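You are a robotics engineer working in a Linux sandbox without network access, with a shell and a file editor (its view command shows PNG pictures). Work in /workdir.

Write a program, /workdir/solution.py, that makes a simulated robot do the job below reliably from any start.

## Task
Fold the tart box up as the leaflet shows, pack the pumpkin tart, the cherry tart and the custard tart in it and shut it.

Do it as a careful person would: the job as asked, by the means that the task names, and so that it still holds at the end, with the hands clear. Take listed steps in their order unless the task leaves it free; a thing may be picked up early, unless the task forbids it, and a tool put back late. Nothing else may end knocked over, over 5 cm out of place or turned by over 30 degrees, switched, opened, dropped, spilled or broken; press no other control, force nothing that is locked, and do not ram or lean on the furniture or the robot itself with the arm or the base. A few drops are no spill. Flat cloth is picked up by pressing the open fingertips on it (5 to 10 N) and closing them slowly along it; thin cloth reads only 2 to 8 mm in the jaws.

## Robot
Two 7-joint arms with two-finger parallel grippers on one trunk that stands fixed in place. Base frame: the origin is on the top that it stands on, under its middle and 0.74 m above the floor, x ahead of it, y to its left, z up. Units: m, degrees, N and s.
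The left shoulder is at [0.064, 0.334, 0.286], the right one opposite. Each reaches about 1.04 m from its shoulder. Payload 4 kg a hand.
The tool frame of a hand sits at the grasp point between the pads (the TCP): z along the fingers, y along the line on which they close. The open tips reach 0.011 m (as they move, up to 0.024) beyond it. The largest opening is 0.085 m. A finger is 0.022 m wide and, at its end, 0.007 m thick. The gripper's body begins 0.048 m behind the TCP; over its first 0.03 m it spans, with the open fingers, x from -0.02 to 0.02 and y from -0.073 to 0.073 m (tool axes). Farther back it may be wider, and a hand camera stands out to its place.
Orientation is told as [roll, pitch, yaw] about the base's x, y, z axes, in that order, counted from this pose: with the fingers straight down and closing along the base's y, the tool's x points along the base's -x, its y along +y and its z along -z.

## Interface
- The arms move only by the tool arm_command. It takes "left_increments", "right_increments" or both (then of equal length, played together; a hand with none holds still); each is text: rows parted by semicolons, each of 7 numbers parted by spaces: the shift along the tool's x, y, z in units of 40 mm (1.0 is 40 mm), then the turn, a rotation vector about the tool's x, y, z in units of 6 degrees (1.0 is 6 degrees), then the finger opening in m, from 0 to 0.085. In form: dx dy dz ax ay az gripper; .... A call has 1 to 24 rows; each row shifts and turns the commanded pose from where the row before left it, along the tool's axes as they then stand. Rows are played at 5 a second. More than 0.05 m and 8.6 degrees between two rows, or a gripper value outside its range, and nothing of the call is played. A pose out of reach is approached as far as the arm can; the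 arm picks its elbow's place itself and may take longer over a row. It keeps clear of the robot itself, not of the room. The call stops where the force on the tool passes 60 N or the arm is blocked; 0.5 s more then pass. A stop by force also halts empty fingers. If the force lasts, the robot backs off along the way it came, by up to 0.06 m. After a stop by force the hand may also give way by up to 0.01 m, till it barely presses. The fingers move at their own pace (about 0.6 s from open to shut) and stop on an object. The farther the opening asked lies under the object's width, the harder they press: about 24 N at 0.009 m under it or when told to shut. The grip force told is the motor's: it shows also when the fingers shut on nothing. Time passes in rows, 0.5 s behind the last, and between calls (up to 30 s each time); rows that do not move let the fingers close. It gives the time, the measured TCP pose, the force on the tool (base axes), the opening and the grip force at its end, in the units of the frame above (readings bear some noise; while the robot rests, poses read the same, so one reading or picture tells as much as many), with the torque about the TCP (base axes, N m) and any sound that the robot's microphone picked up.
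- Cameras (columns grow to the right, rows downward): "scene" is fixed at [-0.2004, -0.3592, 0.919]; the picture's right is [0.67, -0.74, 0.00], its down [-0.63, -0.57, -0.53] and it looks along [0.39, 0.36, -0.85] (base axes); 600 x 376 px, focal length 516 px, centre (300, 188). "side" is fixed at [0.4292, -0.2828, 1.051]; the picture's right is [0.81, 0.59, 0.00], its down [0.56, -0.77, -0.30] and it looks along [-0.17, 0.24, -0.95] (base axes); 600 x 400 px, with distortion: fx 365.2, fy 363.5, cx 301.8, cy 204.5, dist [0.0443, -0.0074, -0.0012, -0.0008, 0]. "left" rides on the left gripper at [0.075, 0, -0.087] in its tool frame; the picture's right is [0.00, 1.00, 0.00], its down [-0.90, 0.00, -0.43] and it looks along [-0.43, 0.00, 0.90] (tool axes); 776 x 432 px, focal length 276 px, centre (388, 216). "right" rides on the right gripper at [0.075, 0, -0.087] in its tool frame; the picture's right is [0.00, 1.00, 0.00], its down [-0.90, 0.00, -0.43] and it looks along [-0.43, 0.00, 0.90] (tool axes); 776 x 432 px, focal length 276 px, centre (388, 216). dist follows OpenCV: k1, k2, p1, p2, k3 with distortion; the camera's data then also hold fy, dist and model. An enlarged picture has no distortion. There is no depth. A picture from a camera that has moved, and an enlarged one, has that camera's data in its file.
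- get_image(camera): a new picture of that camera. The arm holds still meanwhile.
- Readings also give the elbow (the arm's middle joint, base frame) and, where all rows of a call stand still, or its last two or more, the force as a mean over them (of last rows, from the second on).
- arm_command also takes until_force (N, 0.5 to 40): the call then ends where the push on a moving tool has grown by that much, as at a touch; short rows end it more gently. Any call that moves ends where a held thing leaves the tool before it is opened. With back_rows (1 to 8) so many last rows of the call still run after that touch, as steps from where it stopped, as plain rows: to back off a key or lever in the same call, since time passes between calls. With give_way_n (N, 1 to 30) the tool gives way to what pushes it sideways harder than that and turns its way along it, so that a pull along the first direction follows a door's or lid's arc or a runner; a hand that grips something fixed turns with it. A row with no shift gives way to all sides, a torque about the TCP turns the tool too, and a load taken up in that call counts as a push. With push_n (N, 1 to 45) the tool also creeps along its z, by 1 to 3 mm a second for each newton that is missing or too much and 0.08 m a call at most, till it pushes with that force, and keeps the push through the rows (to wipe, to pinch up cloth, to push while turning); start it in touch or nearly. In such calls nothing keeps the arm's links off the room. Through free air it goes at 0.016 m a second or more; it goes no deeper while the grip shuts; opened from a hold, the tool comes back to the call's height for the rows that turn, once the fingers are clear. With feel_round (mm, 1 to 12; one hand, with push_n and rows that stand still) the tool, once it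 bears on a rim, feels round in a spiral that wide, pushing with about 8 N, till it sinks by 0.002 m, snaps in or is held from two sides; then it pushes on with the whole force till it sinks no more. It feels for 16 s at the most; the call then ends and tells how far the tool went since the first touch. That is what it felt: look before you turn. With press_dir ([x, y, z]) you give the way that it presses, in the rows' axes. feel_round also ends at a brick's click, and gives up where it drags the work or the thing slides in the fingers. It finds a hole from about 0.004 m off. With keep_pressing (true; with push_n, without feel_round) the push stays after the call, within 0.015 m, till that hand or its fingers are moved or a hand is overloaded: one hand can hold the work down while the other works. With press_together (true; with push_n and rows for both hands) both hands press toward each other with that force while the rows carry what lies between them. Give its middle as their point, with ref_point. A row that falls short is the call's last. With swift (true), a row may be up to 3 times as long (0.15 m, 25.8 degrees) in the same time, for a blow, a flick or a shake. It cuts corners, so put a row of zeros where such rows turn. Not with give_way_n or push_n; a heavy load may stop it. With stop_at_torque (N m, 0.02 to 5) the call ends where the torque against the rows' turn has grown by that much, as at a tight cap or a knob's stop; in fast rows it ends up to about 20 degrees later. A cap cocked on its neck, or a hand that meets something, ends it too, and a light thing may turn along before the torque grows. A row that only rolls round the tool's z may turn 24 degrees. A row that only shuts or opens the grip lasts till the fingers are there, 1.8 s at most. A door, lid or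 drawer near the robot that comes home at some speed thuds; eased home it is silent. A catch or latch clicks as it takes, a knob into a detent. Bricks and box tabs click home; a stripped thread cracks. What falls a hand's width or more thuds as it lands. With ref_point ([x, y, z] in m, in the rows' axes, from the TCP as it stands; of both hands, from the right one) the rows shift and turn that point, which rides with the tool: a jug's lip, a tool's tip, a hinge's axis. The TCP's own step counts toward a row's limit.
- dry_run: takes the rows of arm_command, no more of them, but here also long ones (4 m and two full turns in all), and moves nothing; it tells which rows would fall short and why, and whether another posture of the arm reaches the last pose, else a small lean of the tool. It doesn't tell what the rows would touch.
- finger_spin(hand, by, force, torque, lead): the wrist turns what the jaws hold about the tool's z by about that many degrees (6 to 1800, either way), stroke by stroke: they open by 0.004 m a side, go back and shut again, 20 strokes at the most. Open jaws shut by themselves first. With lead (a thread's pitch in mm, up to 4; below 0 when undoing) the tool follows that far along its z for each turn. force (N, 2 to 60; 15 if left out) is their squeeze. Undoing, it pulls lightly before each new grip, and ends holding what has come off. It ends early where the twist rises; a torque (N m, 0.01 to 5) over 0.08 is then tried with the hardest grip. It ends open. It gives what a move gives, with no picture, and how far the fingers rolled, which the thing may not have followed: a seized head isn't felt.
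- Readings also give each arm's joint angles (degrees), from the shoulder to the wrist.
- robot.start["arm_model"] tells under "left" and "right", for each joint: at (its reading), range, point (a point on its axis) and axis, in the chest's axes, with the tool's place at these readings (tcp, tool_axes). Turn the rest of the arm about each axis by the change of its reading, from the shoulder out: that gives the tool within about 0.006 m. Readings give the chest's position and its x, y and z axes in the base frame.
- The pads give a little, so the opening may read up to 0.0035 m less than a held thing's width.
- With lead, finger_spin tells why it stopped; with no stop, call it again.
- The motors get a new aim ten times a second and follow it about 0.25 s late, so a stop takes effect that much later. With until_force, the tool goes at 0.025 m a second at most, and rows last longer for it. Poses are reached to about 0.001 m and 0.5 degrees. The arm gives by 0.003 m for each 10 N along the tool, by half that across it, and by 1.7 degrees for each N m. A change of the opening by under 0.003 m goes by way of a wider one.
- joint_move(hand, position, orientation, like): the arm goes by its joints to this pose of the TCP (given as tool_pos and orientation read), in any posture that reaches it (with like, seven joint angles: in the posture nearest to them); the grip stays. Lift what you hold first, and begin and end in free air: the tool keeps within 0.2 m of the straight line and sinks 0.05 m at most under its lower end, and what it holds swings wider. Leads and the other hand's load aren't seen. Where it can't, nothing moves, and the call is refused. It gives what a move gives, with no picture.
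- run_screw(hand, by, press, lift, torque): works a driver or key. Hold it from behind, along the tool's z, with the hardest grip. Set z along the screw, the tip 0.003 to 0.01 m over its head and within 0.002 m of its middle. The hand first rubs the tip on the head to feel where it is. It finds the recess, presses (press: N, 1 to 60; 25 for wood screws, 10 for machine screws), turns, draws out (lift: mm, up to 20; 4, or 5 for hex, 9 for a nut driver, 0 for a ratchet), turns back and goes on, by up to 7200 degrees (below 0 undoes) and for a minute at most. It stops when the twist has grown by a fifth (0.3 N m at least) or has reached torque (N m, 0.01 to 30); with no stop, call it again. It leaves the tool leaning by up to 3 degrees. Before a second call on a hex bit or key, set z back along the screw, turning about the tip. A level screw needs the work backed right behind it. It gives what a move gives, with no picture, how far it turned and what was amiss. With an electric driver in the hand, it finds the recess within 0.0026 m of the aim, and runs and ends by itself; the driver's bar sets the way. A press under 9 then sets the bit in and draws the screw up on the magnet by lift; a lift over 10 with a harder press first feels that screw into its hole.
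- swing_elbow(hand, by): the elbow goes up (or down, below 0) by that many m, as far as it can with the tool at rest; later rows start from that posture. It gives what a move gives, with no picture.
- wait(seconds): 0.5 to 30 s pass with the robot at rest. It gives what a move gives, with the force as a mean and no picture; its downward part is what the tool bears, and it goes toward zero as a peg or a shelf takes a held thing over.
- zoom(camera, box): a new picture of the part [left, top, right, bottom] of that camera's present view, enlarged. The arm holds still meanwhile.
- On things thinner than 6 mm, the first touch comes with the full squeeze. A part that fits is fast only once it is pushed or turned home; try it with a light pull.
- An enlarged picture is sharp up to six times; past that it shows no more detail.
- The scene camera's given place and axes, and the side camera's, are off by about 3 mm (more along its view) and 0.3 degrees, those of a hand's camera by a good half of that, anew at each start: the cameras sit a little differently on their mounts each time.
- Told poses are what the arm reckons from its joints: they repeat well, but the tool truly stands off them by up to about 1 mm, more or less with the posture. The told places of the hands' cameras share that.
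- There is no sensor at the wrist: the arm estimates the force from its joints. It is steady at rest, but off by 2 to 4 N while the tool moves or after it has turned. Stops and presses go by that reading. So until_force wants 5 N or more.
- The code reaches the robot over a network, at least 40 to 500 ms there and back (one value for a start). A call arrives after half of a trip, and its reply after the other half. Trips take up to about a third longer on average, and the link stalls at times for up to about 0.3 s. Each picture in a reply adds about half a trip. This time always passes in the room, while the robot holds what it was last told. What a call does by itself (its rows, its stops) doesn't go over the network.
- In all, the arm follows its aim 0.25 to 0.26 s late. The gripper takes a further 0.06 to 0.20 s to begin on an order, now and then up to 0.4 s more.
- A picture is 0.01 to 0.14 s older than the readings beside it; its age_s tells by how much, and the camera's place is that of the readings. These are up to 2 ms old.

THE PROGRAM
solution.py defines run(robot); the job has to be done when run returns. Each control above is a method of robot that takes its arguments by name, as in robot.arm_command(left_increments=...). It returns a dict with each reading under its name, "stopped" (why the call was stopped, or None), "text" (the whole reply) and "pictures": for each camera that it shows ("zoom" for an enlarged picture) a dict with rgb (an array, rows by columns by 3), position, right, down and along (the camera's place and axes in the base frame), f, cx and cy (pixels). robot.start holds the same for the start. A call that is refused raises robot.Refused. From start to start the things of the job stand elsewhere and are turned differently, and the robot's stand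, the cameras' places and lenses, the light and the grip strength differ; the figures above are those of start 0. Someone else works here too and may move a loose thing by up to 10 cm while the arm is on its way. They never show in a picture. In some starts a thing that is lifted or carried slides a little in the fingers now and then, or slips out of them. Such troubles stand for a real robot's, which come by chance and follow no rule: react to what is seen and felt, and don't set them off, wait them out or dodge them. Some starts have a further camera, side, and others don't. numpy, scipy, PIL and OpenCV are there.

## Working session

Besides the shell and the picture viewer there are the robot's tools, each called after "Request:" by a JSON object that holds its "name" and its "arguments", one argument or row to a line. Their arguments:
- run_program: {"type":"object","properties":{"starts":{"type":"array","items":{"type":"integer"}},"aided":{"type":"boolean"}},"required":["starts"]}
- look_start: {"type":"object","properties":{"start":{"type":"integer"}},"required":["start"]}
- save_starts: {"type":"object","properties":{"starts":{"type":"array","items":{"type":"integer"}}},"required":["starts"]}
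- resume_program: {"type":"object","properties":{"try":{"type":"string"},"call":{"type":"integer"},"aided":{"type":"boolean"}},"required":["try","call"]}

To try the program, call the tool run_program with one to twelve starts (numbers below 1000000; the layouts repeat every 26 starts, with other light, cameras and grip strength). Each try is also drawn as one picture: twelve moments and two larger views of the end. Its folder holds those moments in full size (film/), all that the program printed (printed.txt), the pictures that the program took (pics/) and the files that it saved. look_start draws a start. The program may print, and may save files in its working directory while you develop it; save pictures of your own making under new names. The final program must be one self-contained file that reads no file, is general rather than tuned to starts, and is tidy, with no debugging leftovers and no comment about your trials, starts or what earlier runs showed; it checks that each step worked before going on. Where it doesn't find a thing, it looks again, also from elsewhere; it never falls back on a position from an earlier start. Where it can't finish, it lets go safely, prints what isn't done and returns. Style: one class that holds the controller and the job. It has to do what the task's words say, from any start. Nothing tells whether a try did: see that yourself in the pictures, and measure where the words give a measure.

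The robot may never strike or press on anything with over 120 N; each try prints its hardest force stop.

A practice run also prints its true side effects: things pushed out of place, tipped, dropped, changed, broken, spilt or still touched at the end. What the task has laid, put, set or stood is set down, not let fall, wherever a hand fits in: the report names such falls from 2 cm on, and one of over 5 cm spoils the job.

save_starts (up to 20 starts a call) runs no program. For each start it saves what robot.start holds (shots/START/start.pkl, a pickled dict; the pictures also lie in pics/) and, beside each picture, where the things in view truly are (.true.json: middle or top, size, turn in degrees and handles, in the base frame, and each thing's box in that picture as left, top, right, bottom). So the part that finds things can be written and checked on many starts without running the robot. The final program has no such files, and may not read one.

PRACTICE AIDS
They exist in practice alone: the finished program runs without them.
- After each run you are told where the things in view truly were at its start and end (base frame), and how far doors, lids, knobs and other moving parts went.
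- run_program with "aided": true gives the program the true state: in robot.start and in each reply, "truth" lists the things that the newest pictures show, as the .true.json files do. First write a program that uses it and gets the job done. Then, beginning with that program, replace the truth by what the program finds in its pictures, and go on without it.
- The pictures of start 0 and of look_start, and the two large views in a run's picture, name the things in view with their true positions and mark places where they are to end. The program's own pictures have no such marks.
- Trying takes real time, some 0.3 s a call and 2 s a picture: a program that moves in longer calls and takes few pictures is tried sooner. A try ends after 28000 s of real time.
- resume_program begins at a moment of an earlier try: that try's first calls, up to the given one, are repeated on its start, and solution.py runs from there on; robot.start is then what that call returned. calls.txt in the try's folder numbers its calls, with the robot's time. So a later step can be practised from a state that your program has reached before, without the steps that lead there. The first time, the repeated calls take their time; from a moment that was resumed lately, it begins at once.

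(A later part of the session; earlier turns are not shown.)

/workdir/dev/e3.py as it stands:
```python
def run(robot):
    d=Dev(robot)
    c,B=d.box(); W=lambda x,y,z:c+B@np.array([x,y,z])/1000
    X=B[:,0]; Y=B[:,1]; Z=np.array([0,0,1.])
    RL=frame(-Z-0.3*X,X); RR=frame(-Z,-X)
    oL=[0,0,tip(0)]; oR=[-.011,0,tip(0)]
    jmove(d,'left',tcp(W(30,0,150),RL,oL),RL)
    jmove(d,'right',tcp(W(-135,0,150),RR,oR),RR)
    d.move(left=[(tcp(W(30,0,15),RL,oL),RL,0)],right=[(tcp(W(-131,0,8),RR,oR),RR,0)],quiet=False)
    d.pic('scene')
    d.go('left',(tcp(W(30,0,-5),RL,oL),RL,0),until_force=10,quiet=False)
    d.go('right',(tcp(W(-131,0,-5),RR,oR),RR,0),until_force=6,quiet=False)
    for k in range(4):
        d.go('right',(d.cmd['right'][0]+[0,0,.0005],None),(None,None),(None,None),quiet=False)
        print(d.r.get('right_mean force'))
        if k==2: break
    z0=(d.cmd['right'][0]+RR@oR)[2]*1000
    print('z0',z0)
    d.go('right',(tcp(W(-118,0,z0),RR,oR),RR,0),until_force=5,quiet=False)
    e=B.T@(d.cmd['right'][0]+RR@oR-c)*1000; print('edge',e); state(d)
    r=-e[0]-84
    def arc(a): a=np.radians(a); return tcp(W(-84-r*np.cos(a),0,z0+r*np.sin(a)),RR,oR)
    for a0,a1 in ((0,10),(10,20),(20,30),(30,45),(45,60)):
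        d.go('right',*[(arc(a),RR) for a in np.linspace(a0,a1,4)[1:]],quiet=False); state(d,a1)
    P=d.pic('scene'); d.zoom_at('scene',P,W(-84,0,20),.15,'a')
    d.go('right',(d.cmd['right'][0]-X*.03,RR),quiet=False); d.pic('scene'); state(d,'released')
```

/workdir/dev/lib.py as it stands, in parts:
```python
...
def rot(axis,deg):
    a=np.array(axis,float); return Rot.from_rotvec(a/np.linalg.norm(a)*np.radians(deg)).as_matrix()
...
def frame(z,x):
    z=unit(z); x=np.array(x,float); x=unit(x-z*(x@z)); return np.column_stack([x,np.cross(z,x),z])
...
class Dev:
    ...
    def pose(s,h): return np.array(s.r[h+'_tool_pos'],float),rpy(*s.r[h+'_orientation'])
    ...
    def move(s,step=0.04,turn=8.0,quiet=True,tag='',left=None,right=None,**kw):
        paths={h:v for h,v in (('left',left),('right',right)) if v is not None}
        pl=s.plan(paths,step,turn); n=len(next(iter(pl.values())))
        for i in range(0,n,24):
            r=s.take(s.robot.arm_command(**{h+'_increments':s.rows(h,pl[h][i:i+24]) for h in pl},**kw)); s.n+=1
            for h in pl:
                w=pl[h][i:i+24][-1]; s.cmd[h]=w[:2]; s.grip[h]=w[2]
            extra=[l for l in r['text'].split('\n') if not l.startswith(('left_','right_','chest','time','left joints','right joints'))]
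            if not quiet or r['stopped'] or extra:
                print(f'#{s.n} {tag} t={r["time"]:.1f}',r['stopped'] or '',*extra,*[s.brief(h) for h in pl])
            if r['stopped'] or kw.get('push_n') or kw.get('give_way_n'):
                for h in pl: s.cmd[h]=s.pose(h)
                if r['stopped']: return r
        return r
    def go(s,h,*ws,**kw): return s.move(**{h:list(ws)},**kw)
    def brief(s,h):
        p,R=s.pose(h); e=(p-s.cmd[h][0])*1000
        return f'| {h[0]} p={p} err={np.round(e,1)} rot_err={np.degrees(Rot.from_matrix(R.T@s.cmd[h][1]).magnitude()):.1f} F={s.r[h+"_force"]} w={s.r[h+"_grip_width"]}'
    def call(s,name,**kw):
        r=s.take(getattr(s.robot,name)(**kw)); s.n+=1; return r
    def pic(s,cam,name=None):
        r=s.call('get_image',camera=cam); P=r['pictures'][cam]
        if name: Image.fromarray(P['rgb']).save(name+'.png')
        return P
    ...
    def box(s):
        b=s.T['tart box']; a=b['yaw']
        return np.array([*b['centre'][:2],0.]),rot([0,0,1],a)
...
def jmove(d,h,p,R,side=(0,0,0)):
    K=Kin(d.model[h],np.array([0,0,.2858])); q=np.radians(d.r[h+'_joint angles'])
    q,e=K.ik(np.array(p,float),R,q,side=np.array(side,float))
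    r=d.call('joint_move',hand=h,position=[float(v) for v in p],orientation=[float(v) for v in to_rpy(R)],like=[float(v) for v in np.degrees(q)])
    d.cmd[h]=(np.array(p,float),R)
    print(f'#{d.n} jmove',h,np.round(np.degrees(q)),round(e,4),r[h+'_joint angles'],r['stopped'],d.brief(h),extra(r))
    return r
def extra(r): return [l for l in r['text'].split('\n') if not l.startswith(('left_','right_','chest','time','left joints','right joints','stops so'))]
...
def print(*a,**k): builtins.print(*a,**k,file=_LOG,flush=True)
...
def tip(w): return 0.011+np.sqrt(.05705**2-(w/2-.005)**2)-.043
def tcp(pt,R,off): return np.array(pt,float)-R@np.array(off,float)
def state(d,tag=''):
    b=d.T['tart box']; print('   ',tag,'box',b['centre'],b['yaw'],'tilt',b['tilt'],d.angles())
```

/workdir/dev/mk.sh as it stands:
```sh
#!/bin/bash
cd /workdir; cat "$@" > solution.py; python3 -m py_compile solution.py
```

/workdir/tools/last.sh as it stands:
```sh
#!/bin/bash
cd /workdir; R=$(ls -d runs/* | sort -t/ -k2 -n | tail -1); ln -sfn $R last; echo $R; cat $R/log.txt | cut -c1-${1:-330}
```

```bash
/workdir/tools/last.sh
```

```text
runs/009_start16
#1 jmove left [  -1.    3.  -34.  136.  -21.   33. -111.] 0.0 [6.4, 2.4, -26.5, 136.8, -23.0, 32.5, -109.4] None | l p=[0.2513 0.1231 0.1734] err=[-0.5  0.1 -0.4] rot_err=0.3 F=[0.5, -8.4, 0.9] w=0.0853 []
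#2 jmove right [  63.   15.   13.  117.   -4.   49. -132.] 0.0 [64.0, 14.5, 14.2, 117.5, -4.6, 48.5, -132.4] None | r p=[ 0.2673 -0.0594  0.1747] err=[-0.4  0.  -0.1] rot_err=0.1 F=[-3.1, -3.9, -0.7] w=0.0853 []
#3  t=19.5  left hand out of reach, approached as far as the arm can: row 3 (row 3: joint 4 at its end (1 is at the shoulder); short by 0.011 m and 0.0 degrees) | l p=[0.2523 0.1225 0.0839] err=[ 0.5 -0.5 45.1] rot_err=0.1 F=[0.8, -6.1, 1.1] w=0.0 | r p=[ 0.2675 -0.0563  0.0683] err=[ 0.1 -0.8 35.5] rot_err=0.2 F=[-4.0, -3.6, -0
#5  t=21.4  left hand out of reach, approached as far as the arm can: row 1 (row 1: joint 4 at its end (1 is at the shoulder); short by 0.018 m and 0.0 degrees) | l p=[0.252  0.1222 0.0816] err=[ 0.2 -0.8 62.8] rot_err=0.1 F=[-0.2, 0.0, -2.2] w=0.0
#6  t=22.9  | r p=[ 0.2669 -0.0565  0.0554] err=[-0.5 -1.  35.6] rot_err=0.1 F=[0.1, 0.2, 0.1] w=0.0
#7  t=24.5  | r p=[ 0.2671 -0.0564  0.0557] err=[-0.3 -0.9 35.4] rot_err=0.2 F=[0.2, 0.2, 0.0] w=0.0
[0.31, -0.05, -0.2]
#8  t=26.0  | r p=[ 0.2674 -0.0563  0.0568] err=[ 0.  -0.8 36. ] rot_err=0.2 F=[-0.3, -0.8, -0.1] w=0.0
[-0.15, -0.37, -0.18]
#9  t=27.6  | r p=[ 0.2673 -0.0564  0.0567] err=[-0.1 -0.9 35.4] rot_err=0.2 F=[0.1, -0.4, -0.1] w=0.0
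[0.06, -0.57, -0.01]
z0 -3.4999999999999996
#10  t=29.1  | r p=[ 0.2662 -0.0441  0.0566] err=[-0.  -1.6 35.3] rot_err=0.1 F=[0.1, 0.6, 0.8] w=0.0
edge [-118.    -0.    -3.5]
     box [0.255, 0.086, 0.002] 95.0 tilt 0 
#11  t=30.7  | r p=[ 0.2667 -0.043   0.0627] err=[ 0.5 -1.  35.5] rot_err=0.1 F=[-0.3, 0.3, -1.2] w=0.0
    10 box [0.255, 0.086, 0.002] 95.0 tilt 0 
#12  t=32.3  | r p=[ 0.2658 -0.0417  0.0686] err=[-0.3 -1.2 35.6] rot_err=0.2 F=[0.0, 1.2, -1.3] w=0.0
    20 box [0.255, 0.086, 0.002] 95.0 tilt 0 
#13  t=33.8  | r p=[ 0.2664 -0.0391  0.0738] err=[ 0.6 -1.1 35.5] rot_err=0.1 F=[-0.2, 0.6, 0.6] w=0.0
    30 box [0.255, 0.086, 0.002] 95.0 tilt 0 
#14  t=35.4  | r p=[ 0.2657 -0.0331  0.0813] err=[ 0.3 -0.5 35.9] rot_err=0.1 F=[-0.6, 0.7, 0.3] w=0.0
    45 box [0.255, 0.086, 0.002] 95.0 tilt 0 
#15  t=37.0  | r p=[ 0.2653 -0.0262  0.0866] err=[ 0.5 -0.6 35.8] rot_err=0.1 F=[-0.6, 0.7, -0.2] w=0.0
    60 box [0.255, 0.086, 0.002] 95.0 tilt 0 
#18  t=39.7  | r p=[ 0.2674 -0.0567  0.086 ] err=[ 0.  -1.2 35.2] rot_err=0.2 F=[0.5, 1.0, 0.4] w=0.0
    released box [0.255, 0.086, 0.002] 95.0 tilt 0 
```

```bash
cd /workdir; python3 - <<'E'
s=open('dev/lib.py').read()
s=s.replace("if r['stopped'] or kw.get('push_n') or kw.get('give_way_n'):","if r['stopped'] or kw.get('push_n') or kw.get('give_way_n') or 'out of reach' in r['text']:")
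s=s.replace("if r['stopped']: return r","if 'out of reach' in r['text'] or 'blocked' in r['text']: raise RuntimeError('short')\n                if r['stopped']: return r")
open('dev/lib.py','w').write(s)
s=open('dev/e3.py').read()
s=s.replace("RL=frame(-Z-0.3*X,X)","RL=frame(-Z,X)").replace("W(30,0,","W(45,-55,")
s=s[:s.index("    P=d.pic('scene'); d.zoom")]+'''
    def at(x,z): return tcp(W(x,10,z),RR,oR)
    d.go('right',(at(-135,36),RR),quiet=False); d.pic('scene'); state(d,'released')
    for x in (-86,-78,-72,-66):
        d.go('right',(at(-130,24),RR),(at(x,24),RR),step=.01,quiet=False); state(d,'push')
        d.go('right',(at(-130,24),RR),step=.02);  state(d,'released')
    d.call('wait',seconds=10); d.pic('scene'); state(d,'10 s')
'''
open('dev/e3.py','w').write(s)
E
dev/mk.sh dev/lib.py dev/e3.py
```

```text
(no output)
```

Request:
{"name": "run_program", "arguments": {
  "starts": [16],
  "aided": true
}}

```text
start 16: the program ran to its end; ended at 69 s after 27 calls; force stops 0; side effects: tart box is still touched; picture: runs/010_start16/film.png
truly, at the start (base frame, m): tart box middle [0.255, 0.086, 0.002], turned 95.0 degrees; pumpkin tart middle [0.197, -0.267, 0.019], turned -48.0 degrees; tart box inside top [0.253, 0.086, 0.003], turned 95.0 degrees; cherry tart middle [0.261, -0.209, 0.019], turned -48.0 degrees; custard tart middle [0.325, -0.152, 0.019], turned -48.0 degrees; tart box inner wall middle [0.399, 0.097, 0.002], turned to 0.0 degrees (shut 90.0, open 0.0); tart box left front ear middle [0.362, -0.01, 0.002], turned to -0.0 degrees (shut 90.0, open 0.0); tart box wall top middle [0.375, 0.096, 0.002], turned to 0.0 degrees (shut 90.0, open 0.0); tart box front wall middle [0.352, 0.094, 0.002], turned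 to -0.0 degrees (shut 90.0, open 0.0); tart box left side middle [0.263, -0.018, 0.002], turned to 0.0 degrees (shut 90.0, open 0.0); tart box right front ear middle [0.345, 0.198, 0.002], turned to -0.0 degrees (shut 90.0, open 0.0); tart board middle [0.261, -0.209, 0.005], turned -48.0 degrees
truly, at the end (base frame, m): tart box middle [0.254, 0.092, 0.002], turned 95.0 degrees; pumpkin tart middle [0.197, -0.267, 0.019], turned -48.0 degrees; tart box inside top [0.252, 0.091, 0.003], turned 95.0 degrees; cherry tart middle [0.261, -0.209, 0.019], turned -48.0 degrees; custard tart middle [0.325, -0.152, 0.019], turned -48.0 degrees; tart box front wall middle [0.351, 0.1, 0.002], turned to 0.0 degrees (shut 90.0, open 0.0); tart box left side middle [0.263, -0.013, 0.002], turned to -0.0 degrees (shut 90.0, open 0.0); tart box wall top middle [0.374, 0.102, 0.002], turned to -0.0 degrees (shut 90.0, open 0.0); tart box right front ear middle [0.343, 0.204, 0.002], turned to 0.0 degrees (shut 90.0, open 0.0); tart box right side middle [0.244, 0.196, 0.002], turned to 0.0 degrees (shut 90.0, open 0.0); tart box inner wall middle [0.398, 0.104, 0.002], turned to -0.0 degrees (shut 90.0, open 0.0); tart box left back ear middle [0.167, -0.021, 0.002], turned to 0.0 degrees (shut 90.0, open 0.0); tart box left front ear middle [0.361, -0.004, 0.002], turned to 0.0 degrees (shut 90.0, open 0.0); tart board middle [0.261, -0.209, 0.005], turned -48.0 degrees; tart box back wall middle [0.157, 0.083, 0.002], turned to -0.0 degrees (shut 90.0, open 0.0); tart box right back ear middle [0.148, 0.187, 0.002], turned to 0.0 degrees (shut 90.0, open 0.0)
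truly, parts that move: tart box inner wall turns from 90 (shut) to 0 (open) degrees: 0 at the start, 0 to 0 on the way, -0 at the end; tart box left front ear turns from 90 (shut) to 0 (open) degrees: -0 at the start, -0 to -0 on the way, 0 at the end; tart box wall top turns from 90 (shut) to 0 (open) degrees: 0 at the start, 0 to 0 on the way, -0 at the end; tart box front wall turns from 90 (shut) to 0 (open) degrees: -0 at the start, -0 to -0 on the way, 0 at the end; tart box left side turns from 90 (shut) to 0 (open) degrees: 0 at the start, 0 to 0 on the way, -0 at the end; tart box right front ear turns from 90 (shut) to 0 (open) degrees: -0 at the start, -0 to -0 on the way, 0 at the end; tart box right side turns from 90 (shut) to 0 (open) degrees: 0 at the start, 0 to 0 on the way, 0 at the end; tart box back wall turns from 90 (shut) to 0 (open) degrees: -0 at the start, -0 to -0 on the way, -0 at the end
```

```bash
/workdir/tools/last.sh
```

```text
runs/010_start16
#1 jmove left [  30.   12.   -9.  121.    3.   47. -136.] 0.0 [31.9, 11.5, -7.1, 121.5, 1.8, 46.8, -134.9] None | l p=[0.3061 0.1353 0.175 ] err=[ 0.2 -0.3  0.2] rot_err=0.3 F=[1.1, -8.5, 0.9] w=0.0853 []
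#2 jmove right [  63.   15.   13.  117.   -4.   49. -132.] 0.0 [64.0, 14.5, 14.0, 117.5, -4.3, 48.5, -132.5] None | r p=[ 0.2675 -0.0594  0.1746] err=[-0.2  0.  -0.2] rot_err=0.3 F=[-4.4, -3.2, -1.6] w=0.0853 []
#3  t=20.9  | l p=[0.306  0.1355 0.0394] err=[ 0.1 -0.1 -0.4] rot_err=0.2 F=[2.0, -7.7, -0.2] w=0.0 | r p=[ 0.2672 -0.0556  0.0327] err=[-0.2 -0.1 -0.1] rot_err=0.2 F=[-4.6, -3.2, -0.7] w=0.0
#5  t=23.6 stopped in row 1 (left hand): the force on the tool changed by as much as was asked; the commanded pose now lies on the row's line, as far along as the tool got stopped in row 1 (left hand): the force on the tool changed by as much as was asked; the commanded pose now lies on the row's line, as far along as the tool g
#6  t=25.3 stopped in row 1 (right hand): the force on the tool changed by as much as was asked; the commanded pose now lies on the row's line, as far along as the tool got stopped in row 1 (right hand): the force on the tool changed by as much as was asked; the commanded pose now lies on the row's line, as far along as the tool
#7  t=26.9  | r p=[ 0.267  -0.0558  0.0244] err=[-0.3 -0.8 -0.3] rot_err=0.0 F=[-0.1, -0.4, 0.8] w=0.0
[-0.26, -0.46, 0.74]
#8  t=28.4  | r p=[ 0.2672 -0.0559  0.0252] err=[-0.1 -0.9  0. ] rot_err=0.0 F=[0.4, -0.4, 0.2] w=0.0
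[0.44, -0.17, 0.25]
#9  t=30.0  | r p=[ 0.2672 -0.0559  0.0251] err=[-0.1 -0.9 -0.6] rot_err=0.0 F=[0.4, -0.2, 0.3] w=0.0
[0.32, -0.31, 0.32]
z0 0.8695284200456455
#10  t=31.5  | r p=[ 0.2664 -0.0434  0.0254] err=[ 0.2 -0.9 -0.3] rot_err=0.2 F=[0.4, -0.6, 1.2] w=0.0
edge [-118.       -0.        0.8695]
     box [0.254, 0.092, 0.002] 95.0 tilt 0 
#11  t=33.1  | r p=[ 0.2667 -0.0425  0.0323] err=[ 0.5 -0.5  0.7] rot_err=0.2 F=[-0.2, -0.1, -0.4] w=0.0
    10 box [0.254, 0.092, 0.002] 95.0 tilt 0 
#12  t=34.7  | r p=[ 0.2661 -0.0411  0.0374] err=[ 0.  -0.6  0.1] rot_err=0.2 F=[-0.5, 1.4, 0.2] w=0.0
    20 box [0.254, 0.092, 0.002] 95.0 tilt 0 
#13  t=36.3  | r p=[ 0.2661 -0.0392  0.0424] err=[ 0.3 -1.2 -0.3] rot_err=0.2 F=[-0.2, 0.6, -0.3] w=0.0
    30 box [0.254, 0.092, 0.002] 95.0 tilt 0 
#14  t=37.9  | r p=[ 0.2655 -0.0329  0.0496] err=[ 0.1 -0.3 -0.1] rot_err=0.2 F=[0.5, 0.5, 0.6] w=0.0
    45 box [0.254, 0.092, 0.002] 95.0 tilt 0 
#15  t=39.4  | r p=[ 0.265  -0.0261  0.0551] err=[ 0.2 -0.5 -0. ] rot_err=0.2 F=[0.0, -1.1, 0.8] w=0.0
    60 box [0.254, 0.092, 0.002] 95.0 tilt 0 
#16  t=40.6  | r p=[ 0.2575 -0.0607  0.0613] err=[-0.3 -0.4  0.5] rot_err=0.4 F=[0.0, 2.0, 0.5] w=0.0
    released box [0.254, 0.092, 0.002] 95.0 tilt 0 
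#18  t=43.7  | r p=[ 0.2531 -0.0122  0.0488] err=[-0.4 -0.7 -0. ] rot_err=0.1 F=[0.0, 0.2, 0.0] w=0.0
    push box [0.254, 0.092, 0.002] 95.0 tilt 0 
    released box [0.254, 0.092, 0.002] 95.0 tilt 0 
#20  t=47.7  | r p=[ 0.2521 -0.0038  0.0488] err=[-0.7 -0.3 -0. ] rot_err=0.1 F=[-0.8, 0.2, 0.8] w=0.0
    push box [0.254, 0.092, 0.002] 95.0 tilt 0 
    released box [0.254, 0.092, 0.002] 95.0 tilt 0 
#22  t=51.6  | r p=[0.2519 0.0019 0.0482] err=[-0.4 -0.5 -0.6] rot_err=0.1 F=[0.0, 0.1, 0.7] w=0.0
    push box [0.254, 0.092, 0.002] 95.0 tilt 0 
    released box [0.254, 0.092, 0.002] 95.0 tilt 0 
#24  t=55.8  | r p=[0.2511 0.008  0.0491] err=[-0.6 -0.4  0.3] rot_err=0.1 F=[0.0, -0.6, -0.2] w=0.0
    push box [0.254, 0.092, 0.002] 95.0 tilt 0 
    released box [0.254, 0.092, 0.002] 95.0 tilt 0 
    10 s box [0.254, 0.092, 0.002] 95.0 tilt 0 
```

```bash
cd /workdir; grep -E "^#(5|6) " last/log.txt | sed 's/.*|//' ; python3 - <<'E'
s=open('dev/lib.py').read()
a=s.index("            extra=[l for l"); b=s.index("            if r['stopped'] or kw.get('push_n')")
s=s[:a]+'''            ex=[l.replace('the force on the tool changed by as much as was asked','TOUCH').split('; the commanded pose')[0] for l in extra(r)]
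            if not quiet or ex:
                print(f'#{s.n} {tag}',*ex,*[s.brief(h) for h in pl])
'''+s[b:]
s=s.replace('''return f'| {h[0]} p={p} err={np.round(e,1)} rot_err={np.degrees(Rot.from_matrix(R.T@s.cmd[h][1]).magnitude()):.1f} F={s.r[h+"_force"]} w={s.r[h+"_grip_width"]}\'''','''return f'| {h[0]} z={p[2]*1000:.1f} err={np.round(e,1)} {np.degrees(Rot.from_matrix(R.T@s.cmd[h][1]).magnitude()):.1f}d F={s.r[h+"_force"]} w={s.r[h+"_grip_width"]*1000:.1f}\'''')
s=s.replace("print(f'#{d.n} jmove',h,np.round(np.degrees(q)),round(e,4),r[h+'_joint angles'],r['stopped'],d.brief(h),extra(r))","print(f'#{d.n} jmove',h,np.round(r[h+'_joint angles']),*extra(r))")
open('dev/lib.py','w').write(s)
E
```

```text
 l p=[0.3063 0.1356 0.0267] err=[ 0.4 -0.   6.9] rot_err=0.2 F=[-1.1, -2.5, 0.8] w=0.0
 r p=[ 0.2673 -0.055   0.0242] err=[-0.1  0.5  4.4] rot_err=0.2 F=[-0.1, -0.2, 1.4] w=0.0
```

```bash
cd /workdir; python3 - <<'E'
s=open('dev/e3.py').read()
s=s.replace("    d.go('right',(tcp(W(-131,0,-5)","    d.go('left',(None,None),(None,None),(None,None),push_n=20,keep_pressing=True,quiet=False)\n    d.go('right',(tcp(W(-131,0,-5)")
s=s.replace("if k==2: break","if k==1: break")
s=s.replace("print('edge',e)","print('edge',e,d.brief('left'))")
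open('dev/e3.py','w').write(s)
E
dev/mk.sh dev/lib.py dev/e3.py
```

```text
(no output)
```

Request:
{"name": "run_program", "arguments": {
  "starts": [16],
  "aided": true
}}

```text
start 16: the program ran to its end; ended at 70 s after 27 calls; force stops 0; side effects: tart box is still touched; picture: runs/011_start16/film.png
truly, at the start (base frame, m): tart box middle [0.255, 0.086, 0.002], turned 95.0 degrees; pumpkin tart middle [0.197, -0.267, 0.019], turned -48.0 degrees; tart box inside top [0.253, 0.086, 0.003], turned 95.0 degrees; cherry tart middle [0.261, -0.209, 0.019], turned -48.0 degrees; custard tart middle [0.325, -0.152, 0.019], turned -48.0 degrees; tart box inner wall middle [0.399, 0.097, 0.002], turned to 0.0 degrees (shut 90.0, open 0.0); tart box left front ear middle [0.362, -0.01, 0.002], turned to -0.0 degrees (shut 90.0, open 0.0); tart box wall top middle [0.375, 0.096, 0.002], turned to 0.0 degrees (shut 90.0, open 0.0); tart box front wall middle [0.352, 0.094, 0.002], turned to -0.0 degrees (shut 90.0, open 0.0); tart box left side middle [0.263, -0.018, 0.002], turned to 0.0 degrees (shut 90.0, open 0.0); tart box right front ear middle [0.345, 0.198, 0.002], turned to -0.0 degrees (shut 90.0, open 0.0); tart board middle [0.261, -0.209, 0.005], turned -48.0 degrees
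truly, at the end (base frame, m): tart box middle [0.255, 0.086, 0.002], turned 94.0 degrees; pumpkin tart middle [0.197, -0.267, 0.019], turned -48.0 degrees; tart box inside top [0.253, 0.086, 0.003], turned 94.0 degrees; cherry tart middle [0.261, -0.209, 0.019], turned -48.0 degrees; custard tart middle [0.325, -0.152, 0.019], turned -48.0 degrees; tart box left side middle [0.263, -0.019, 0.002], turned to 0.1 degrees (shut 90.0, open 0.0); tart box front wall middle [0.352, 0.093, 0.002], turned to 0.0 degrees (shut 90.0, open 0.0); tart box right front ear middle [0.345, 0.198, 0.002], turned to 0.0 degrees (shut 90.0, open 0.0); tart box wall top middle [0.376, 0.095, 0.002], turned to -0.0 degrees (shut 90.0, open 0.0); tart box right side middle [0.247, 0.19, 0.002], turned to 0.0 degrees (shut 90.0, open 0.0); tart box inner wall middle [0.399, 0.097, 0.002], turned to -0.0 degrees (shut 90.0, open 0.0); tart box left back ear middle [0.167, -0.026, 0.002], turned to 0.0 degrees (shut 90.0, open 0.0); tart box left front ear middle [0.361, -0.011, 0.002], turned to 0.0 degrees (shut 90.0, open 0.0); tart board middle [0.261, -0.209, 0.005], turned -48.0 degrees; tart box back wall middle [0.158, 0.078, 0.002], turned to 0.0 degrees (shut 90.0, open 0.0); tart box right back ear middle [0.15, 0.182, 0.002], turned to 0.0 degrees (shut 90.0, open 0.0)
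truly, parts that move: tart box inner wall turns from 90 (shut) to 0 (open) degrees: 0 at the start, 0 to 0 on the way, -0 at the end; tart box left front ear turns from 90 (shut) to 0 (open) degrees: -0 at the start, -0 to -0 on the way, 0 at the end; tart box wall top turns from 90 (shut) to 0 (open) degrees: 0 at the start, 0 to 0 on the way, -0 at the end; tart box front wall turns from 90 (shut) to 0 (open) degrees: -0 at the start, -0 to -0 on the way, 0 at the end; tart box left side turns from 90 (shut) to 0 (open) degrees: 0 at the start, 0 to 0.1 on the way, 0.1 at the end; tart box right front ear turns from 90 (shut) to 0 (open) degrees: -0 at the start, -0 to -0 on the way, 0 at the end; tart box right side turns from 90 (shut) to 0 (open) degrees: 0 at the start, 0 to 0 on the way, 0 at the end; tart box back wall turns from 90 (shut) to 0 (open) degrees: -0 at the start, -0 to -0 on the way, 0 at the end
```

```bash
/workdir/tools/last.sh
```

```text
runs/011_start16
#1 jmove left [  32.   12.   -7.  122.    2.   47. -135.]
#2 jmove right [  64.   14.   14.  118.   -4.   48. -132.]
#3  | l z=39.4 err=[ 0.1 -0.1 -0.4] 0.2d F=[2.0, -7.7, -0.2] w=0.0 | r z=32.7 err=[-0.2 -0.1 -0.1] 0.2d F=[-4.6, -3.2, -0.7] w=0.0
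#5  stopped in row 1 (left hand): TOUCH | l z=26.7 err=[ 0.4 -0.   6.9] 0.2d F=[-1.1, -2.5, 0.8] w=0.0
#6  | l z=26.3 err=[ 0.   0.  -0.4] 0.1d F=[-4.4, 0.2, 21.8] w=0.0
#7  stopped in row 1 (right hand): TOUCH | r z=24.2 err=[0.2 0.6 4.4] 0.2d F=[0.9, 0.4, 1.5] w=0.0
#8  | r z=24.3 err=[-0.1  0.  -0.4] 0.0d F=[0.8, 0.4, 1.0] w=0.0
[0.83, 0.54, 1.03]
#9  | r z=25.5 err=[-0.4 -1.   0.3] 0.0d F=[0.0, 0.7, 0.6] w=0.0
[0.06, 0.67, 0.7]
z0 0.369528420045645
#10  stopped in row 1 (right hand): TOUCH | r z=25.5 err=[-0.3 -6.5  0.3] 0.1d F=[0.8, -0.5, 0.3] w=0.0
edge [-124.4363    0.9075    0.6695] | l z=26.4 err=[0.1 0.1 0.1] 0.1d F=[-4.3, 1.1, 20.8] w=0.0
     box [0.255, 0.086, 0.002] 94.0 tilt 0 
#11  | r z=31.7 err=[ 1.2 -0.3 -0.5] 0.2d F=[0.5, -0.8, -0.7] w=0.0
    10 box [0.255, 0.086, 0.002] 94.0 tilt 0 
#12  | r z=38.4 err=[ 1.4  0.5 -0.6] 0.2d F=[-0.3, 0.5, -0.3] w=0.0
    20 box [0.255, 0.086, 0.002] 94.0 tilt 0 
#13  | r z=44.4 err=[ 0.7  0.3 -1. ] 0.2d F=[1.5, -1.8, -0.1] w=0.0
    30 box [0.255, 0.086, 0.002] 94.0 tilt 0 
#14  | r z=53.5 err=[ 0.7 -0.1 -0.3] 0.2d F=[0.7, 0.1, -0.2] w=0.0
    45 box [0.255, 0.086, 0.002] 94.0 tilt 0 
#15  | r z=59.8 err=[ 0.6  0.5 -0.4] 0.2d F=[1.0, -1.8, 0.6] w=0.0
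    60 box [0.255, 0.086, 0.002] 94.0 tilt 0 
#16  | r z=60.7 err=[ 0.5 -0.7 -0.1] 0.1d F=[0.3, 0.5, 0.0] w=0.0
    released box [0.255, 0.086, 0.002] 94.0 tilt 0 
#18  | r z=48.4 err=[ 0.3 -0.4 -0.4] 0.1d F=[0.5, -0.8, -0.3] w=0.0
    push box [0.255, 0.086, 0.002] 94.0 tilt 0 
    released box [0.255, 0.086, 0.002] 94.0 tilt 0 
#20  | r z=48.2 err=[ 0.9 -0.2 -0.6] 0.1d F=[-0.3, -0.6, 1.0] w=0.0
    push box [0.255, 0.086, 0.002] 94.0 tilt 0 
    released box [0.255, 0.086, 0.002] 94.0 tilt 0 
#22  | r z=48.2 err=[ 0.2  0.1 -0.6] 0.1d F=[0.0, -1.0, 1.1] w=0.0
    push box [0.255, 0.086, 0.002] 94.0 tilt 0 
    released box [0.255, 0.086, 0.002] 94.0 tilt 0 
#24  | r z=48.5 err=[ 0.8  0.5 -0.3] 0.1d F=[0.1, -1.3, -0.7] w=0.0
    push box [0.255, 0.086, 0.002] 94.0 tilt 0 
    released box [0.255, 0.086, 0.002] 94.0 tilt 0 
    10 s box [0.255, 0.086, 0.002] 94.0 tilt 0 
```

```bash
cd /workdir; python3 - <<'E'
s=open('dev/e3.py').read()
s=s.replace("W(45,-55,","W(65,0,").replace("r=-e[0]-84","r=-e[0]-84-1.5")
s=s.replace("    for a0,a1 in","    d.go('right',(arc(0),RR),quiet=False)\n    for a0,a1 in").replace("((0,10),(10,20)","((0,4),(4,10),(10,20)")
s=s.replace("at(-135,36)","at(-135,30)")
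open('dev/e3.py','w').write(s)
E
dev/mk.sh dev/lib.py dev/e3.py
```

```text
(no output)
```

Request:
{"name": "run_program", "arguments": {
  "starts": [16],
  "aided": true
}}

```text
start 16: the program ran to its end; ended at 72 s after 29 calls; force stops 0; side effects: tart box is still touched; picture: runs/012_start16/film.png
truly, at the start (base frame, m): tart box middle [0.255, 0.086, 0.002], turned 95.0 degrees; pumpkin tart middle [0.197, -0.267, 0.019], turned -48.0 degrees; tart box inside top [0.253, 0.086, 0.003], turned 95.0 degrees; cherry tart middle [0.261, -0.209, 0.019], turned -48.0 degrees; custard tart middle [0.325, -0.152, 0.019], turned -48.0 degrees; tart box inner wall middle [0.399, 0.097, 0.002], turned to 0.0 degrees (shut 90.0, open 0.0); tart box left front ear middle [0.362, -0.01, 0.002], turned to -0.0 degrees (shut 90.0, open 0.0); tart box wall top middle [0.375, 0.096, 0.002], turned to 0.0 degrees (shut 90.0, open 0.0); tart box front wall middle [0.352, 0.094, 0.002], turned to -0.0 degrees (shut 90.0, open 0.0); tart box left side middle [0.263, -0.018, 0.002], turned to 0.0 degrees (shut 90.0, open 0.0); tart box right front ear middle [0.345, 0.198, 0.002], turned to -0.0 degrees (shut 90.0, open 0.0); tart board middle [0.261, -0.209, 0.005], turned -48.0 degrees
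truly, at the end (base frame, m): tart box middle [0.255, 0.086, 0.002], turned 95.0 degrees; pumpkin tart middle [0.197, -0.267, 0.019], turned -48.0 degrees; tart box inside top [0.253, 0.086, 0.003], turned 95.0 degrees; cherry tart middle [0.261, -0.209, 0.019], turned -48.0 degrees; custard tart middle [0.325, -0.152, 0.019], turned -48.0 degrees; tart box right side middle [0.246, 0.19, 0.002], turned to 0.1 degrees (shut 90.0, open 0.0); tart box left side middle [0.263, -0.019, 0.002], turned to 0.7 degrees (shut 90.0, open 0.0); tart box left back ear middle [0.167, -0.026, 0.002], turned to 0.1 degrees (shut 90.0, open 0.0); tart box right back ear middle [0.15, 0.182, 0.002], turned to 0.1 degrees (shut 90.0, open 0.0); tart box right front ear middle [0.345, 0.198, 0.002], turned to 0.0 degrees (shut 90.0, open 0.0); tart box front wall middle [0.352, 0.094, 0.002], turned to 0.0 degrees (shut 90.0, open 0.0); tart box back wall middle [0.158, 0.078, 0.002], turned to 0.1 degrees (shut 90.0, open 0.0); tart box left front ear middle [0.362, -0.01, 0.002], turned to -0.0 degrees (shut 90.0, open 0.0); tart box wall top middle [0.376, 0.096, 0.002], turned to -0.0 degrees (shut 90.0, open 0.0); tart box inner wall middle [0.399, 0.097, 0.002], turned to -0.0 degrees (shut 90.0, open 0.0); tart board middle [0.261, -0.209, 0.005], turned -48.0 degrees
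truly, parts that move: tart box inner wall turns from 90 (shut) to 0 (open) degrees: 0 at the start, 0 to 0 on the way, -0 at the end; tart box left front ear turns from 90 (shut) to 0 (open) degrees: -0 at the start, -0 to -0 on the way, -0 at the end; tart box wall top turns from 90 (shut) to 0 (open) degrees: 0 at the start, 0 to 0 on the way, -0 at the end; tart box front wall turns from 90 (shut) to 0 (open) degrees: -0 at the start, -0 to -0 on the way, 0 at the end; tart box left side turns from 90 (shut) to 0 (open) degrees: 0 at the start, 0 to 2 on the way, 0.7 at the end; tart box right front ear turns from 90 (shut) to 0 (open) degrees: -0 at the start, -0 to -0 on the way, 0 at the end; tart box right side turns from 90 (shut) to 0 (open) degrees: 0 at the start, 0 to 0.1 on the way, 0.1 at the end; tart box right back ear turns from 90 (shut) to 0 (open) degrees: 0 at the start, 0 to 0.1 on the way, 0.1 at the end
```

```bash
/workdir/tools/last.sh | tail -n +11
```

```text
[-0.3, 1.59, 0.42]
z0 0.46952842004564443
#10  stopped in row 1 (right hand): TOUCH | r z=25.3 err=[ 0.1 -6.6  0. ] 0.1d F=[1.3, -1.2, -0.3] w=0.0
edge [-124.5708    0.5177    0.4695] | l z=26.3 err=[0.1 0.  0. ] 0.0d F=[-3.4, 0.7, 21.2] w=0.0
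     box [0.255, 0.086, 0.002] 95.0 tilt 0 
#11  | r z=25.4 err=[-0.3 -1.4  0.1] 0.3d F=[-0.3, -4.5, 1.0] w=0.0
#12  | r z=26.8 err=[-0.1 -1.6 -1.2] 0.4d F=[-1.0, -3.9, -1.2] w=0.0
    4 box [0.255, 0.086, 0.002] 95.0 tilt 0 Lside=2
#13  | r z=32.3 err=[0.4 0.9 0.2] 0.2d F=[0.8, -2.0, -0.1] w=0.0
    10 box [0.255, 0.086, 0.002] 95.0 tilt 0 Lside=1
#14  | r z=38.9 err=[0.2 0.2 0.2] 0.1d F=[1.0, -1.0, 0.6] w=0.0
    20 box [0.255, 0.086, 0.002] 95.0 tilt 0 Lside=1
#15  | r z=44.5 err=[ 0.5 -0.1 -0.3] 0.1d F=[0.6, -2.2, -0.3] w=0.0
    30 box [0.255, 0.086, 0.002] 95.0 tilt 0 Lside=1
#16  | r z=52.9 err=[ 0.7  0.4 -0. ] 0.1d F=[0.1, -1.5, 0.2] w=0.0
    45 box [0.255, 0.086, 0.002] 95.0 tilt 0 Lside=1
#17  | r z=59.2 err=[0.1 0.1 0.1] 0.1d F=[-0.5, -1.7, 0.6] w=0.0
    60 box [0.255, 0.086, 0.002] 95.0 tilt 0 Lside=1
#18  | r z=54.9 err=[-0.1  0.1  0.1] 0.2d F=[0.6, -0.7, 0.5] w=0.0
    released box [0.255, 0.086, 0.002] 95.0 tilt 0 Lside=1
#20  | r z=48.8 err=[ 0.2  0.1 -0. ] 0.1d F=[0.2, -1.2, -0.1] w=0.0
    push box [0.255, 0.086, 0.002] 95.0 tilt 0 Lside=1
    released box [0.255, 0.086, 0.002] 95.0 tilt 0 Lside=1
#22  | r z=48.8 err=[ 0.5  0.1 -0. ] 0.1d F=[0.2, -1.5, 0.7] w=0.0
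    push box [0.255, 0.086, 0.002] 95.0 tilt 0 Lside=1
    released box [0.255, 0.086, 0.002] 95.0 tilt 0 Lside=1
#24  | r z=48.4 err=[-0.6  0.2 -0.4] 0.1d F=[0.9, -2.3, 0.6] w=0.0
    push box [0.255, 0.086, 0.002] 95.0 tilt 0 Lside=1
    released box [0.255, 0.086, 0.002] 95.0 tilt 0 Lside=1
#26  | r z=48.8 err=[ 0.2  0.7 -0. ] 0.1d F=[0.2, -1.3, 0.8] w=0.0
    push box [0.255, 0.086, 0.002] 95.0 tilt 0 Lside=1
    released box [0.255, 0.086, 0.002] 95.0 tilt 0 Lside=1
    10 s box [0.255, 0.086, 0.002] 95.0 tilt 0 Lside=1
```

```bash
cd /workdir; cat > dev/e4.py <<'E'
def run(robot):
    d=Dev(robot)
    c,B=d.box(); W=lambda x,y,z:c+B@np.array([x,y,z])/1000
    X=B[:,0]; Y=B[:,1]; Z=np.array([0,0,1.])
    RL=frame(-Z,X); oL=[0,0,tip(0)]
    jmove(d,'left',tcp(W(65,0,150),RL,oL),RL)
    RR=frame(-Z,-X)
    jmove(d,'right',tcp(W(-135,0,150),RR,oL),RR)
    d.move(left=[(tcp(W(65,0,15),RL,oL),RL,0)],right=[(tcp(W(-135,0,60),RR,oL),RR,0)])
    d.pic('scene')
    d.go('left',(tcp(W(65,0,-5),RL,oL),RL,0),until_force=10)
    d.go('left',(None,None),(None,None),(None,None),push_n=30,keep_pressing=True,quiet=False)
    def lift(name,RR,oR,g,pre):
        print('=====',name,pre)
        d.go('right',(tcp(W(-135,0,60),RR,oR),RR,g),(tcp(W(-131,0,6),RR,oR),RR,g))
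        d.go('right',(None,None),(None,None))
        d.go('right',(tcp(W(-131,0,-5),RR,oR),RR),until_force=6)
        z0=(d.cmd['right'][0]+RR@oR)[2]*1000+.1
        d.go('right',(tcp(W(-118,0,z0),RR,oR),RR),until_force=6)
        e=B.T@(d.cmd['right'][0]+RR@oR-c)*1000; print('z0',z0,'edge',e)
        r=-e[0]-84-pre
        def arc(a): a=np.radians(a); return tcp(W(-84-r*np.cos(a),0,z0+r*np.sin(a)),RR,oR)
        d.go('right',(arc(0),RR),quiet=False)
        d.go('right',*[(arc(a),RR) for a in (2,4,7,10,14,18,22)],quiet=False); state(d,'22')
        d.go('right',(d.cmd['right'][0]-X*.02,RR)); state(d,'released')
        if d.T['left side']['now']>2:
            d.go('right',(tcp(W(-140,0,60),RR,oR),RR),(tcp(W(-110,0,60),RR,oR),RR),(tcp(W(-110,0,3),RR,oR),RR),(tcp(W(-110,0,60),RR,oR),RR)); state(d,'flattened')
        else: d.go('right',(tcp(W(-140,0,60),RR,oR),RR))
    lift('x',frame(-Z,-X),[-.011,0,tip(0)],0,3.5)
    lift('x tilt4',frame(-Z+.07*X,-X),[-.011,0,tip(0)],0,3.5)
    R=frame(-Z,-Y); s=np.sign(R[:,1]@X)
    lift('y back',R,[0,s*.0068,tip(0)],0,3.5)
    lift('y back tilt6',frame(-Z+.1*X,-Y),[0,s*.0068,tip(0)],0,3.5)
    lift('pad tilt6',frame(-Z+.1*X,-Y),[0,-s*.025,tip(.05)],.05,3.5)
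    lift('pad tilt14',frame(-Z+.25*X,-Y),[0,-s*.025,tip(.05)],.05,3.5)
E
dev/mk.sh dev/lib.py dev/e4.py
```

```text
(no output)
```

Request:
{"name": "run_program", "arguments": {
  "starts": [16],
  "aided": true
}}

```text
start 16: the program ran to its end; ended at 103 s after 54 calls; force stops 0; side effects: tart box is still touched; picture: runs/013_start16/film.png
truly, at the start (base frame, m): tart box middle [0.255, 0.086, 0.002], turned 95.0 degrees; pumpkin tart middle [0.197, -0.267, 0.019], turned -48.0 degrees; tart box inside top [0.253, 0.086, 0.003], turned 95.0 degrees; cherry tart middle [0.261, -0.209, 0.019], turned -48.0 degrees; custard tart middle [0.325, -0.152, 0.019], turned -48.0 degrees; tart box inner wall middle [0.399, 0.097, 0.002], turned to 0.0 degrees (shut 90.0, open 0.0); tart box left front ear middle [0.362, -0.01, 0.002], turned to -0.0 degrees (shut 90.0, open 0.0); tart box wall top middle [0.375, 0.096, 0.002], turned to 0.0 degrees (shut 90.0, open 0.0); tart box front wall middle [0.352, 0.094, 0.002], turned to -0.0 degrees (shut 90.0, open 0.0); tart box left side middle [0.263, -0.018, 0.002], turned to 0.0 degrees (shut 90.0, open 0.0); tart box right front ear middle [0.345, 0.198, 0.002], turned to -0.0 degrees (shut 90.0, open 0.0); tart board middle [0.261, -0.209, 0.005], turned -48.0 degrees
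truly, at the end (base frame, m): tart box middle [0.255, 0.086, 0.002], turned 94.0 degrees; pumpkin tart middle [0.197, -0.267, 0.019], turned -48.0 degrees; tart box inside top [0.253, 0.086, 0.003], turned 94.0 degrees; cherry tart middle [0.261, -0.209, 0.019], turned -48.0 degrees; custard tart middle [0.325, -0.152, 0.019], turned -48.0 degrees; tart box right side middle [0.247, 0.19, 0.002], turned to 0.2 degrees (shut 90.0, open 0.0); tart box left side middle [0.263, -0.019, 0.002], turned to -0.0 degrees (shut 90.0, open 0.0); tart box right back ear middle [0.15, 0.182, 0.002], turned to 0.2 degrees (shut 90.0, open 0.0); tart box right front ear middle [0.345, 0.198, 0.002], turned to 0.0 degrees (shut 90.0, open 0.0); tart box front wall middle [0.352, 0.093, 0.002], turned to 0.0 degrees (shut 90.0, open 0.0); tart box back wall middle [0.158, 0.078, 0.002], turned to 0.2 degrees (shut 90.0, open 0.0); tart box left back ear middle [0.166, -0.026, 0.002], turned to 0.2 degrees (shut 90.0, open 0.0); tart box left front ear middle [0.361, -0.011, 0.002], turned to 0.0 degrees (shut 90.0, open 0.0); tart box wall top middle [0.375, 0.095, 0.002], turned to -0.0 degrees (shut 90.0, open 0.0); tart box inner wall middle [0.399, 0.097, 0.002], turned to -0.0 degrees (shut 90.0, open 0.0); tart board middle [0.261, -0.209, 0.005], turned -48.0 degrees
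truly, parts that move: tart box inner wall turns from 90 (shut) to 0 (open) degrees: 0 at the start, 0 to 0 on the way, -0 at the end; tart box left front ear turns from 90 (shut) to 0 (open) degrees: -0 at the start, -0 to -0 on the way, 0 at the end; tart box wall top turns from 90 (shut) to 0 (open) degrees: 0 at the start, 0 to 0 on the way, -0 at the end; tart box front wall turns from 90 (shut) to 0 (open) degrees: -0 at the start, -0 to -0 on the way, 0 at the end; tart box left side turns from 90 (shut) to 0 (open) degrees: 0 at the start, -0.1 to 0.4 on the way, -0 at the end; tart box right front ear turns from 90 (shut) to 0 (open) degrees: -0 at the start, -0 to -0 on the way, 0 at the end; tart box right side turns from 90 (shut) to 0 (open) degrees: 0 at the start, 0 to 0.2 on the way, 0.2 at the end; tart box right back ear turns from 90 (shut) to 0 (open) degrees: 0 at the start, 0 to 0.2 on the way, 0.2 at the end
```

```bash
/workdir/tools/last.sh | grep -v TOUCH
```

```text
runs/013_start16
#1 jmove left [  25.    6.  -20.  129.    3.   46. -141.]
#2 jmove right [  63.   15.   12.  116.   -4.   49. -134.]
#6  | l z=26.3 err=[-0.3 -0.1 -0.5] 0.1d F=[-3.4, 0.2, 28.1] w=0.0
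===== x 3.5
z0 -0.5304715799543559 edge [-124.6617    0.6261   -0.6305]
#11  | r z=24.2 err=[-0.3 -3.3 -0.1] 0.4d F=[0.9, -7.3, 1.3] w=0.0
#12  | r z=38.2 err=[ 0.1  0.2 -0. ] 0.0d F=[-0.1, -1.1, 0.5] w=0.0
    22 box [0.255, 0.086, 0.002] 95.0 tilt 0 
    released box [0.255, 0.086, 0.002] 95.0 tilt 0 
===== x tilt4 3.5
z0 1.0982608217602752 edge [-124.7963   -0.9193    1.1983]
#19  | r z=25.3 err=[ 0.7 -3.1  0.2] 0.4d F=[4.4, -9.0, 1.2] w=0.0
#20  | r z=38.7 err=[-0.4  0.3 -0.4] 0.1d F=[0.0, -1.3, -0.9] w=0.0
    22 box [0.255, 0.086, 0.002] 94.0 tilt 0 
    released box [0.255, 0.086, 0.002] 94.0 tilt 0 
===== y back 3.5
z0 -0.5304715799543559 edge [-123.7898    0.082    -0.4305]
#27  | r z=24.5 err=[ 0.2 -2.7  0.2] 0.5d F=[1.6, -6.2, 0.9] w=0.0
#28  | r z=38.0 err=[-0.1  1.   0.1] 0.1d F=[-1.0, 1.0, -0.4] w=0.0
    22 box [0.255, 0.086, 0.002] 94.0 tilt 0 
    released box [0.255, 0.086, 0.002] 94.0 tilt 0 
===== y back tilt6 3.5
z0 0.7693826168360194 edge [-120.9805   -0.2518    2.3694]
#35  | r z=25.8 err=[ 0.9 -3.1  1. ] 0.4d F=[1.0, -6.5, 7.7] w=0.0
#36  | r z=36.0 err=[ 0.4 -1.1 -1.3] 0.5d F=[0.2, -0.4, -1.1] w=0.0
    22 box [0.255, 0.086, 0.002] 94.0 tilt 0 
    released box [0.255, 0.086, 0.002] 94.0 tilt 0 
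===== pad tilt6 3.5
z0 0.4893410850648593 edge [-124.0266    0.0275    0.1893]
#43  | r z=24.2 err=[ 0.3 -3.  -0.1] 0.4d F=[2.1, -5.8, 0.0] w=51.3
#44  | r z=38.4 err=[0.3 0.2 0.4] 0.4d F=[-0.4, 0.0, -1.6] w=50.7
    22 box [0.255, 0.086, 0.002] 94.0 tilt 0 
    released box [0.255, 0.086, 0.002] 94.0 tilt 0 
===== pad tilt14 3.5
z0 1.1470221056423855 edge [-123.4535   -0.0012    1.047 ]
#51  | r z=27.6 err=[ 0.  -2.8 -0.4] 0.3d F=[2.6, -6.7, 2.1] w=51.7
#52  | r z=41.5 err=[-0.3 -0.2  0. ] 0.3d F=[1.4, 0.8, 0.6] w=50.7
    22 box [0.255, 0.086, 0.002] 94.0 tilt 0 
    released box [0.255, 0.086, 0.002] 94.0 tilt 0 
```

```bash
cd /workdir; cat > dev/e5.py <<'E'
def run(robot):
    d=Dev(robot)
    c,B=d.box(); W=lambda x,y,z:c+B@np.array([x,y,z])/1000
    X=B[:,0]; Y=B[:,1]; Z=np.array([0,0,1.])
    oL=[0,0,tip(0)]
    RR=frame(-Z,-X); P0=np.array([.38,-.055,0])
    P0=W(-50,0,3)
    jmove(d,'right',tcp(P0+[0,0,.15],RR,oL),RR)
    def touch(name,R,o,g):
        d.go('right',(tcp(P0+[0,0,.03],R,o),R,g),(tcp(P0+[0,0,.006],R,o),R,g),(None,None),(None,None))
        d.go('right',(tcp(P0+[0,0,-.008],R,o),R),until_force=5)
        p,Q=d.pose('right'); print(name,'corner height %.2f'%((p+Q@o-P0)[2]*1000),d.r['right_force'],d.r['right_grip_width'])
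    for a in (0,8,20,35,50,-20,-35):
        R=RR@rot([0,1,0],a); s=-np.sign(R[2,0]) if a else 0
        touch('about y %d'%a,R,[s*.011,0,tip(0)],0)
    for a in (8,20,35):
        R=RR@rot([1,0,0],a); s=-np.sign(R[2,1])
        touch('about x %d'%a,R,[0,s*.007,tip(0)],0)
    # friction: drag the blank, then drag over the held blank
    touch('flat',RR,oL,0)
    d.go('right',(None,None),(None,None),push_n=15,quiet=False)
    for k in range(3):
        d.go('right',(d.cmd['right'][0]-Y*.01,RR),push_n=15,step=.004,quiet=False); d.pic('scene'); state(d,'drag')
    d.go('right',(d.cmd['right'][0]+Z*.03,RR))
    c,B=d.box(); RL=frame(-Z,X)
    jmove(d,'left',tcp(W(105,0,150),RL,oL),RL)
    d.go('left',(tcp(W(105,0,10),RL,oL),RL,0))
    d.go('left',(tcp(W(105,0,-5),RL,oL),RL,0),until_force=10)
    d.go('left',(None,None),(None,None),(None,None),push_n=40,keep_pressing=True,quiet=False)
    P0=W(-40,0,3)
    touch('flat',RR,oL,0)
    d.go('right',(None,None),(None,None),push_n=10,quiet=False)
    for k in range(3):
        d.go('right',(d.cmd['right'][0]-X*.01,RR),push_n=10,step=.004,quiet=False); print(d.brief('left')); state(d,'slide')
E
dev/mk.sh dev/lib.py dev/e5.py
```

```text
(no output)
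```

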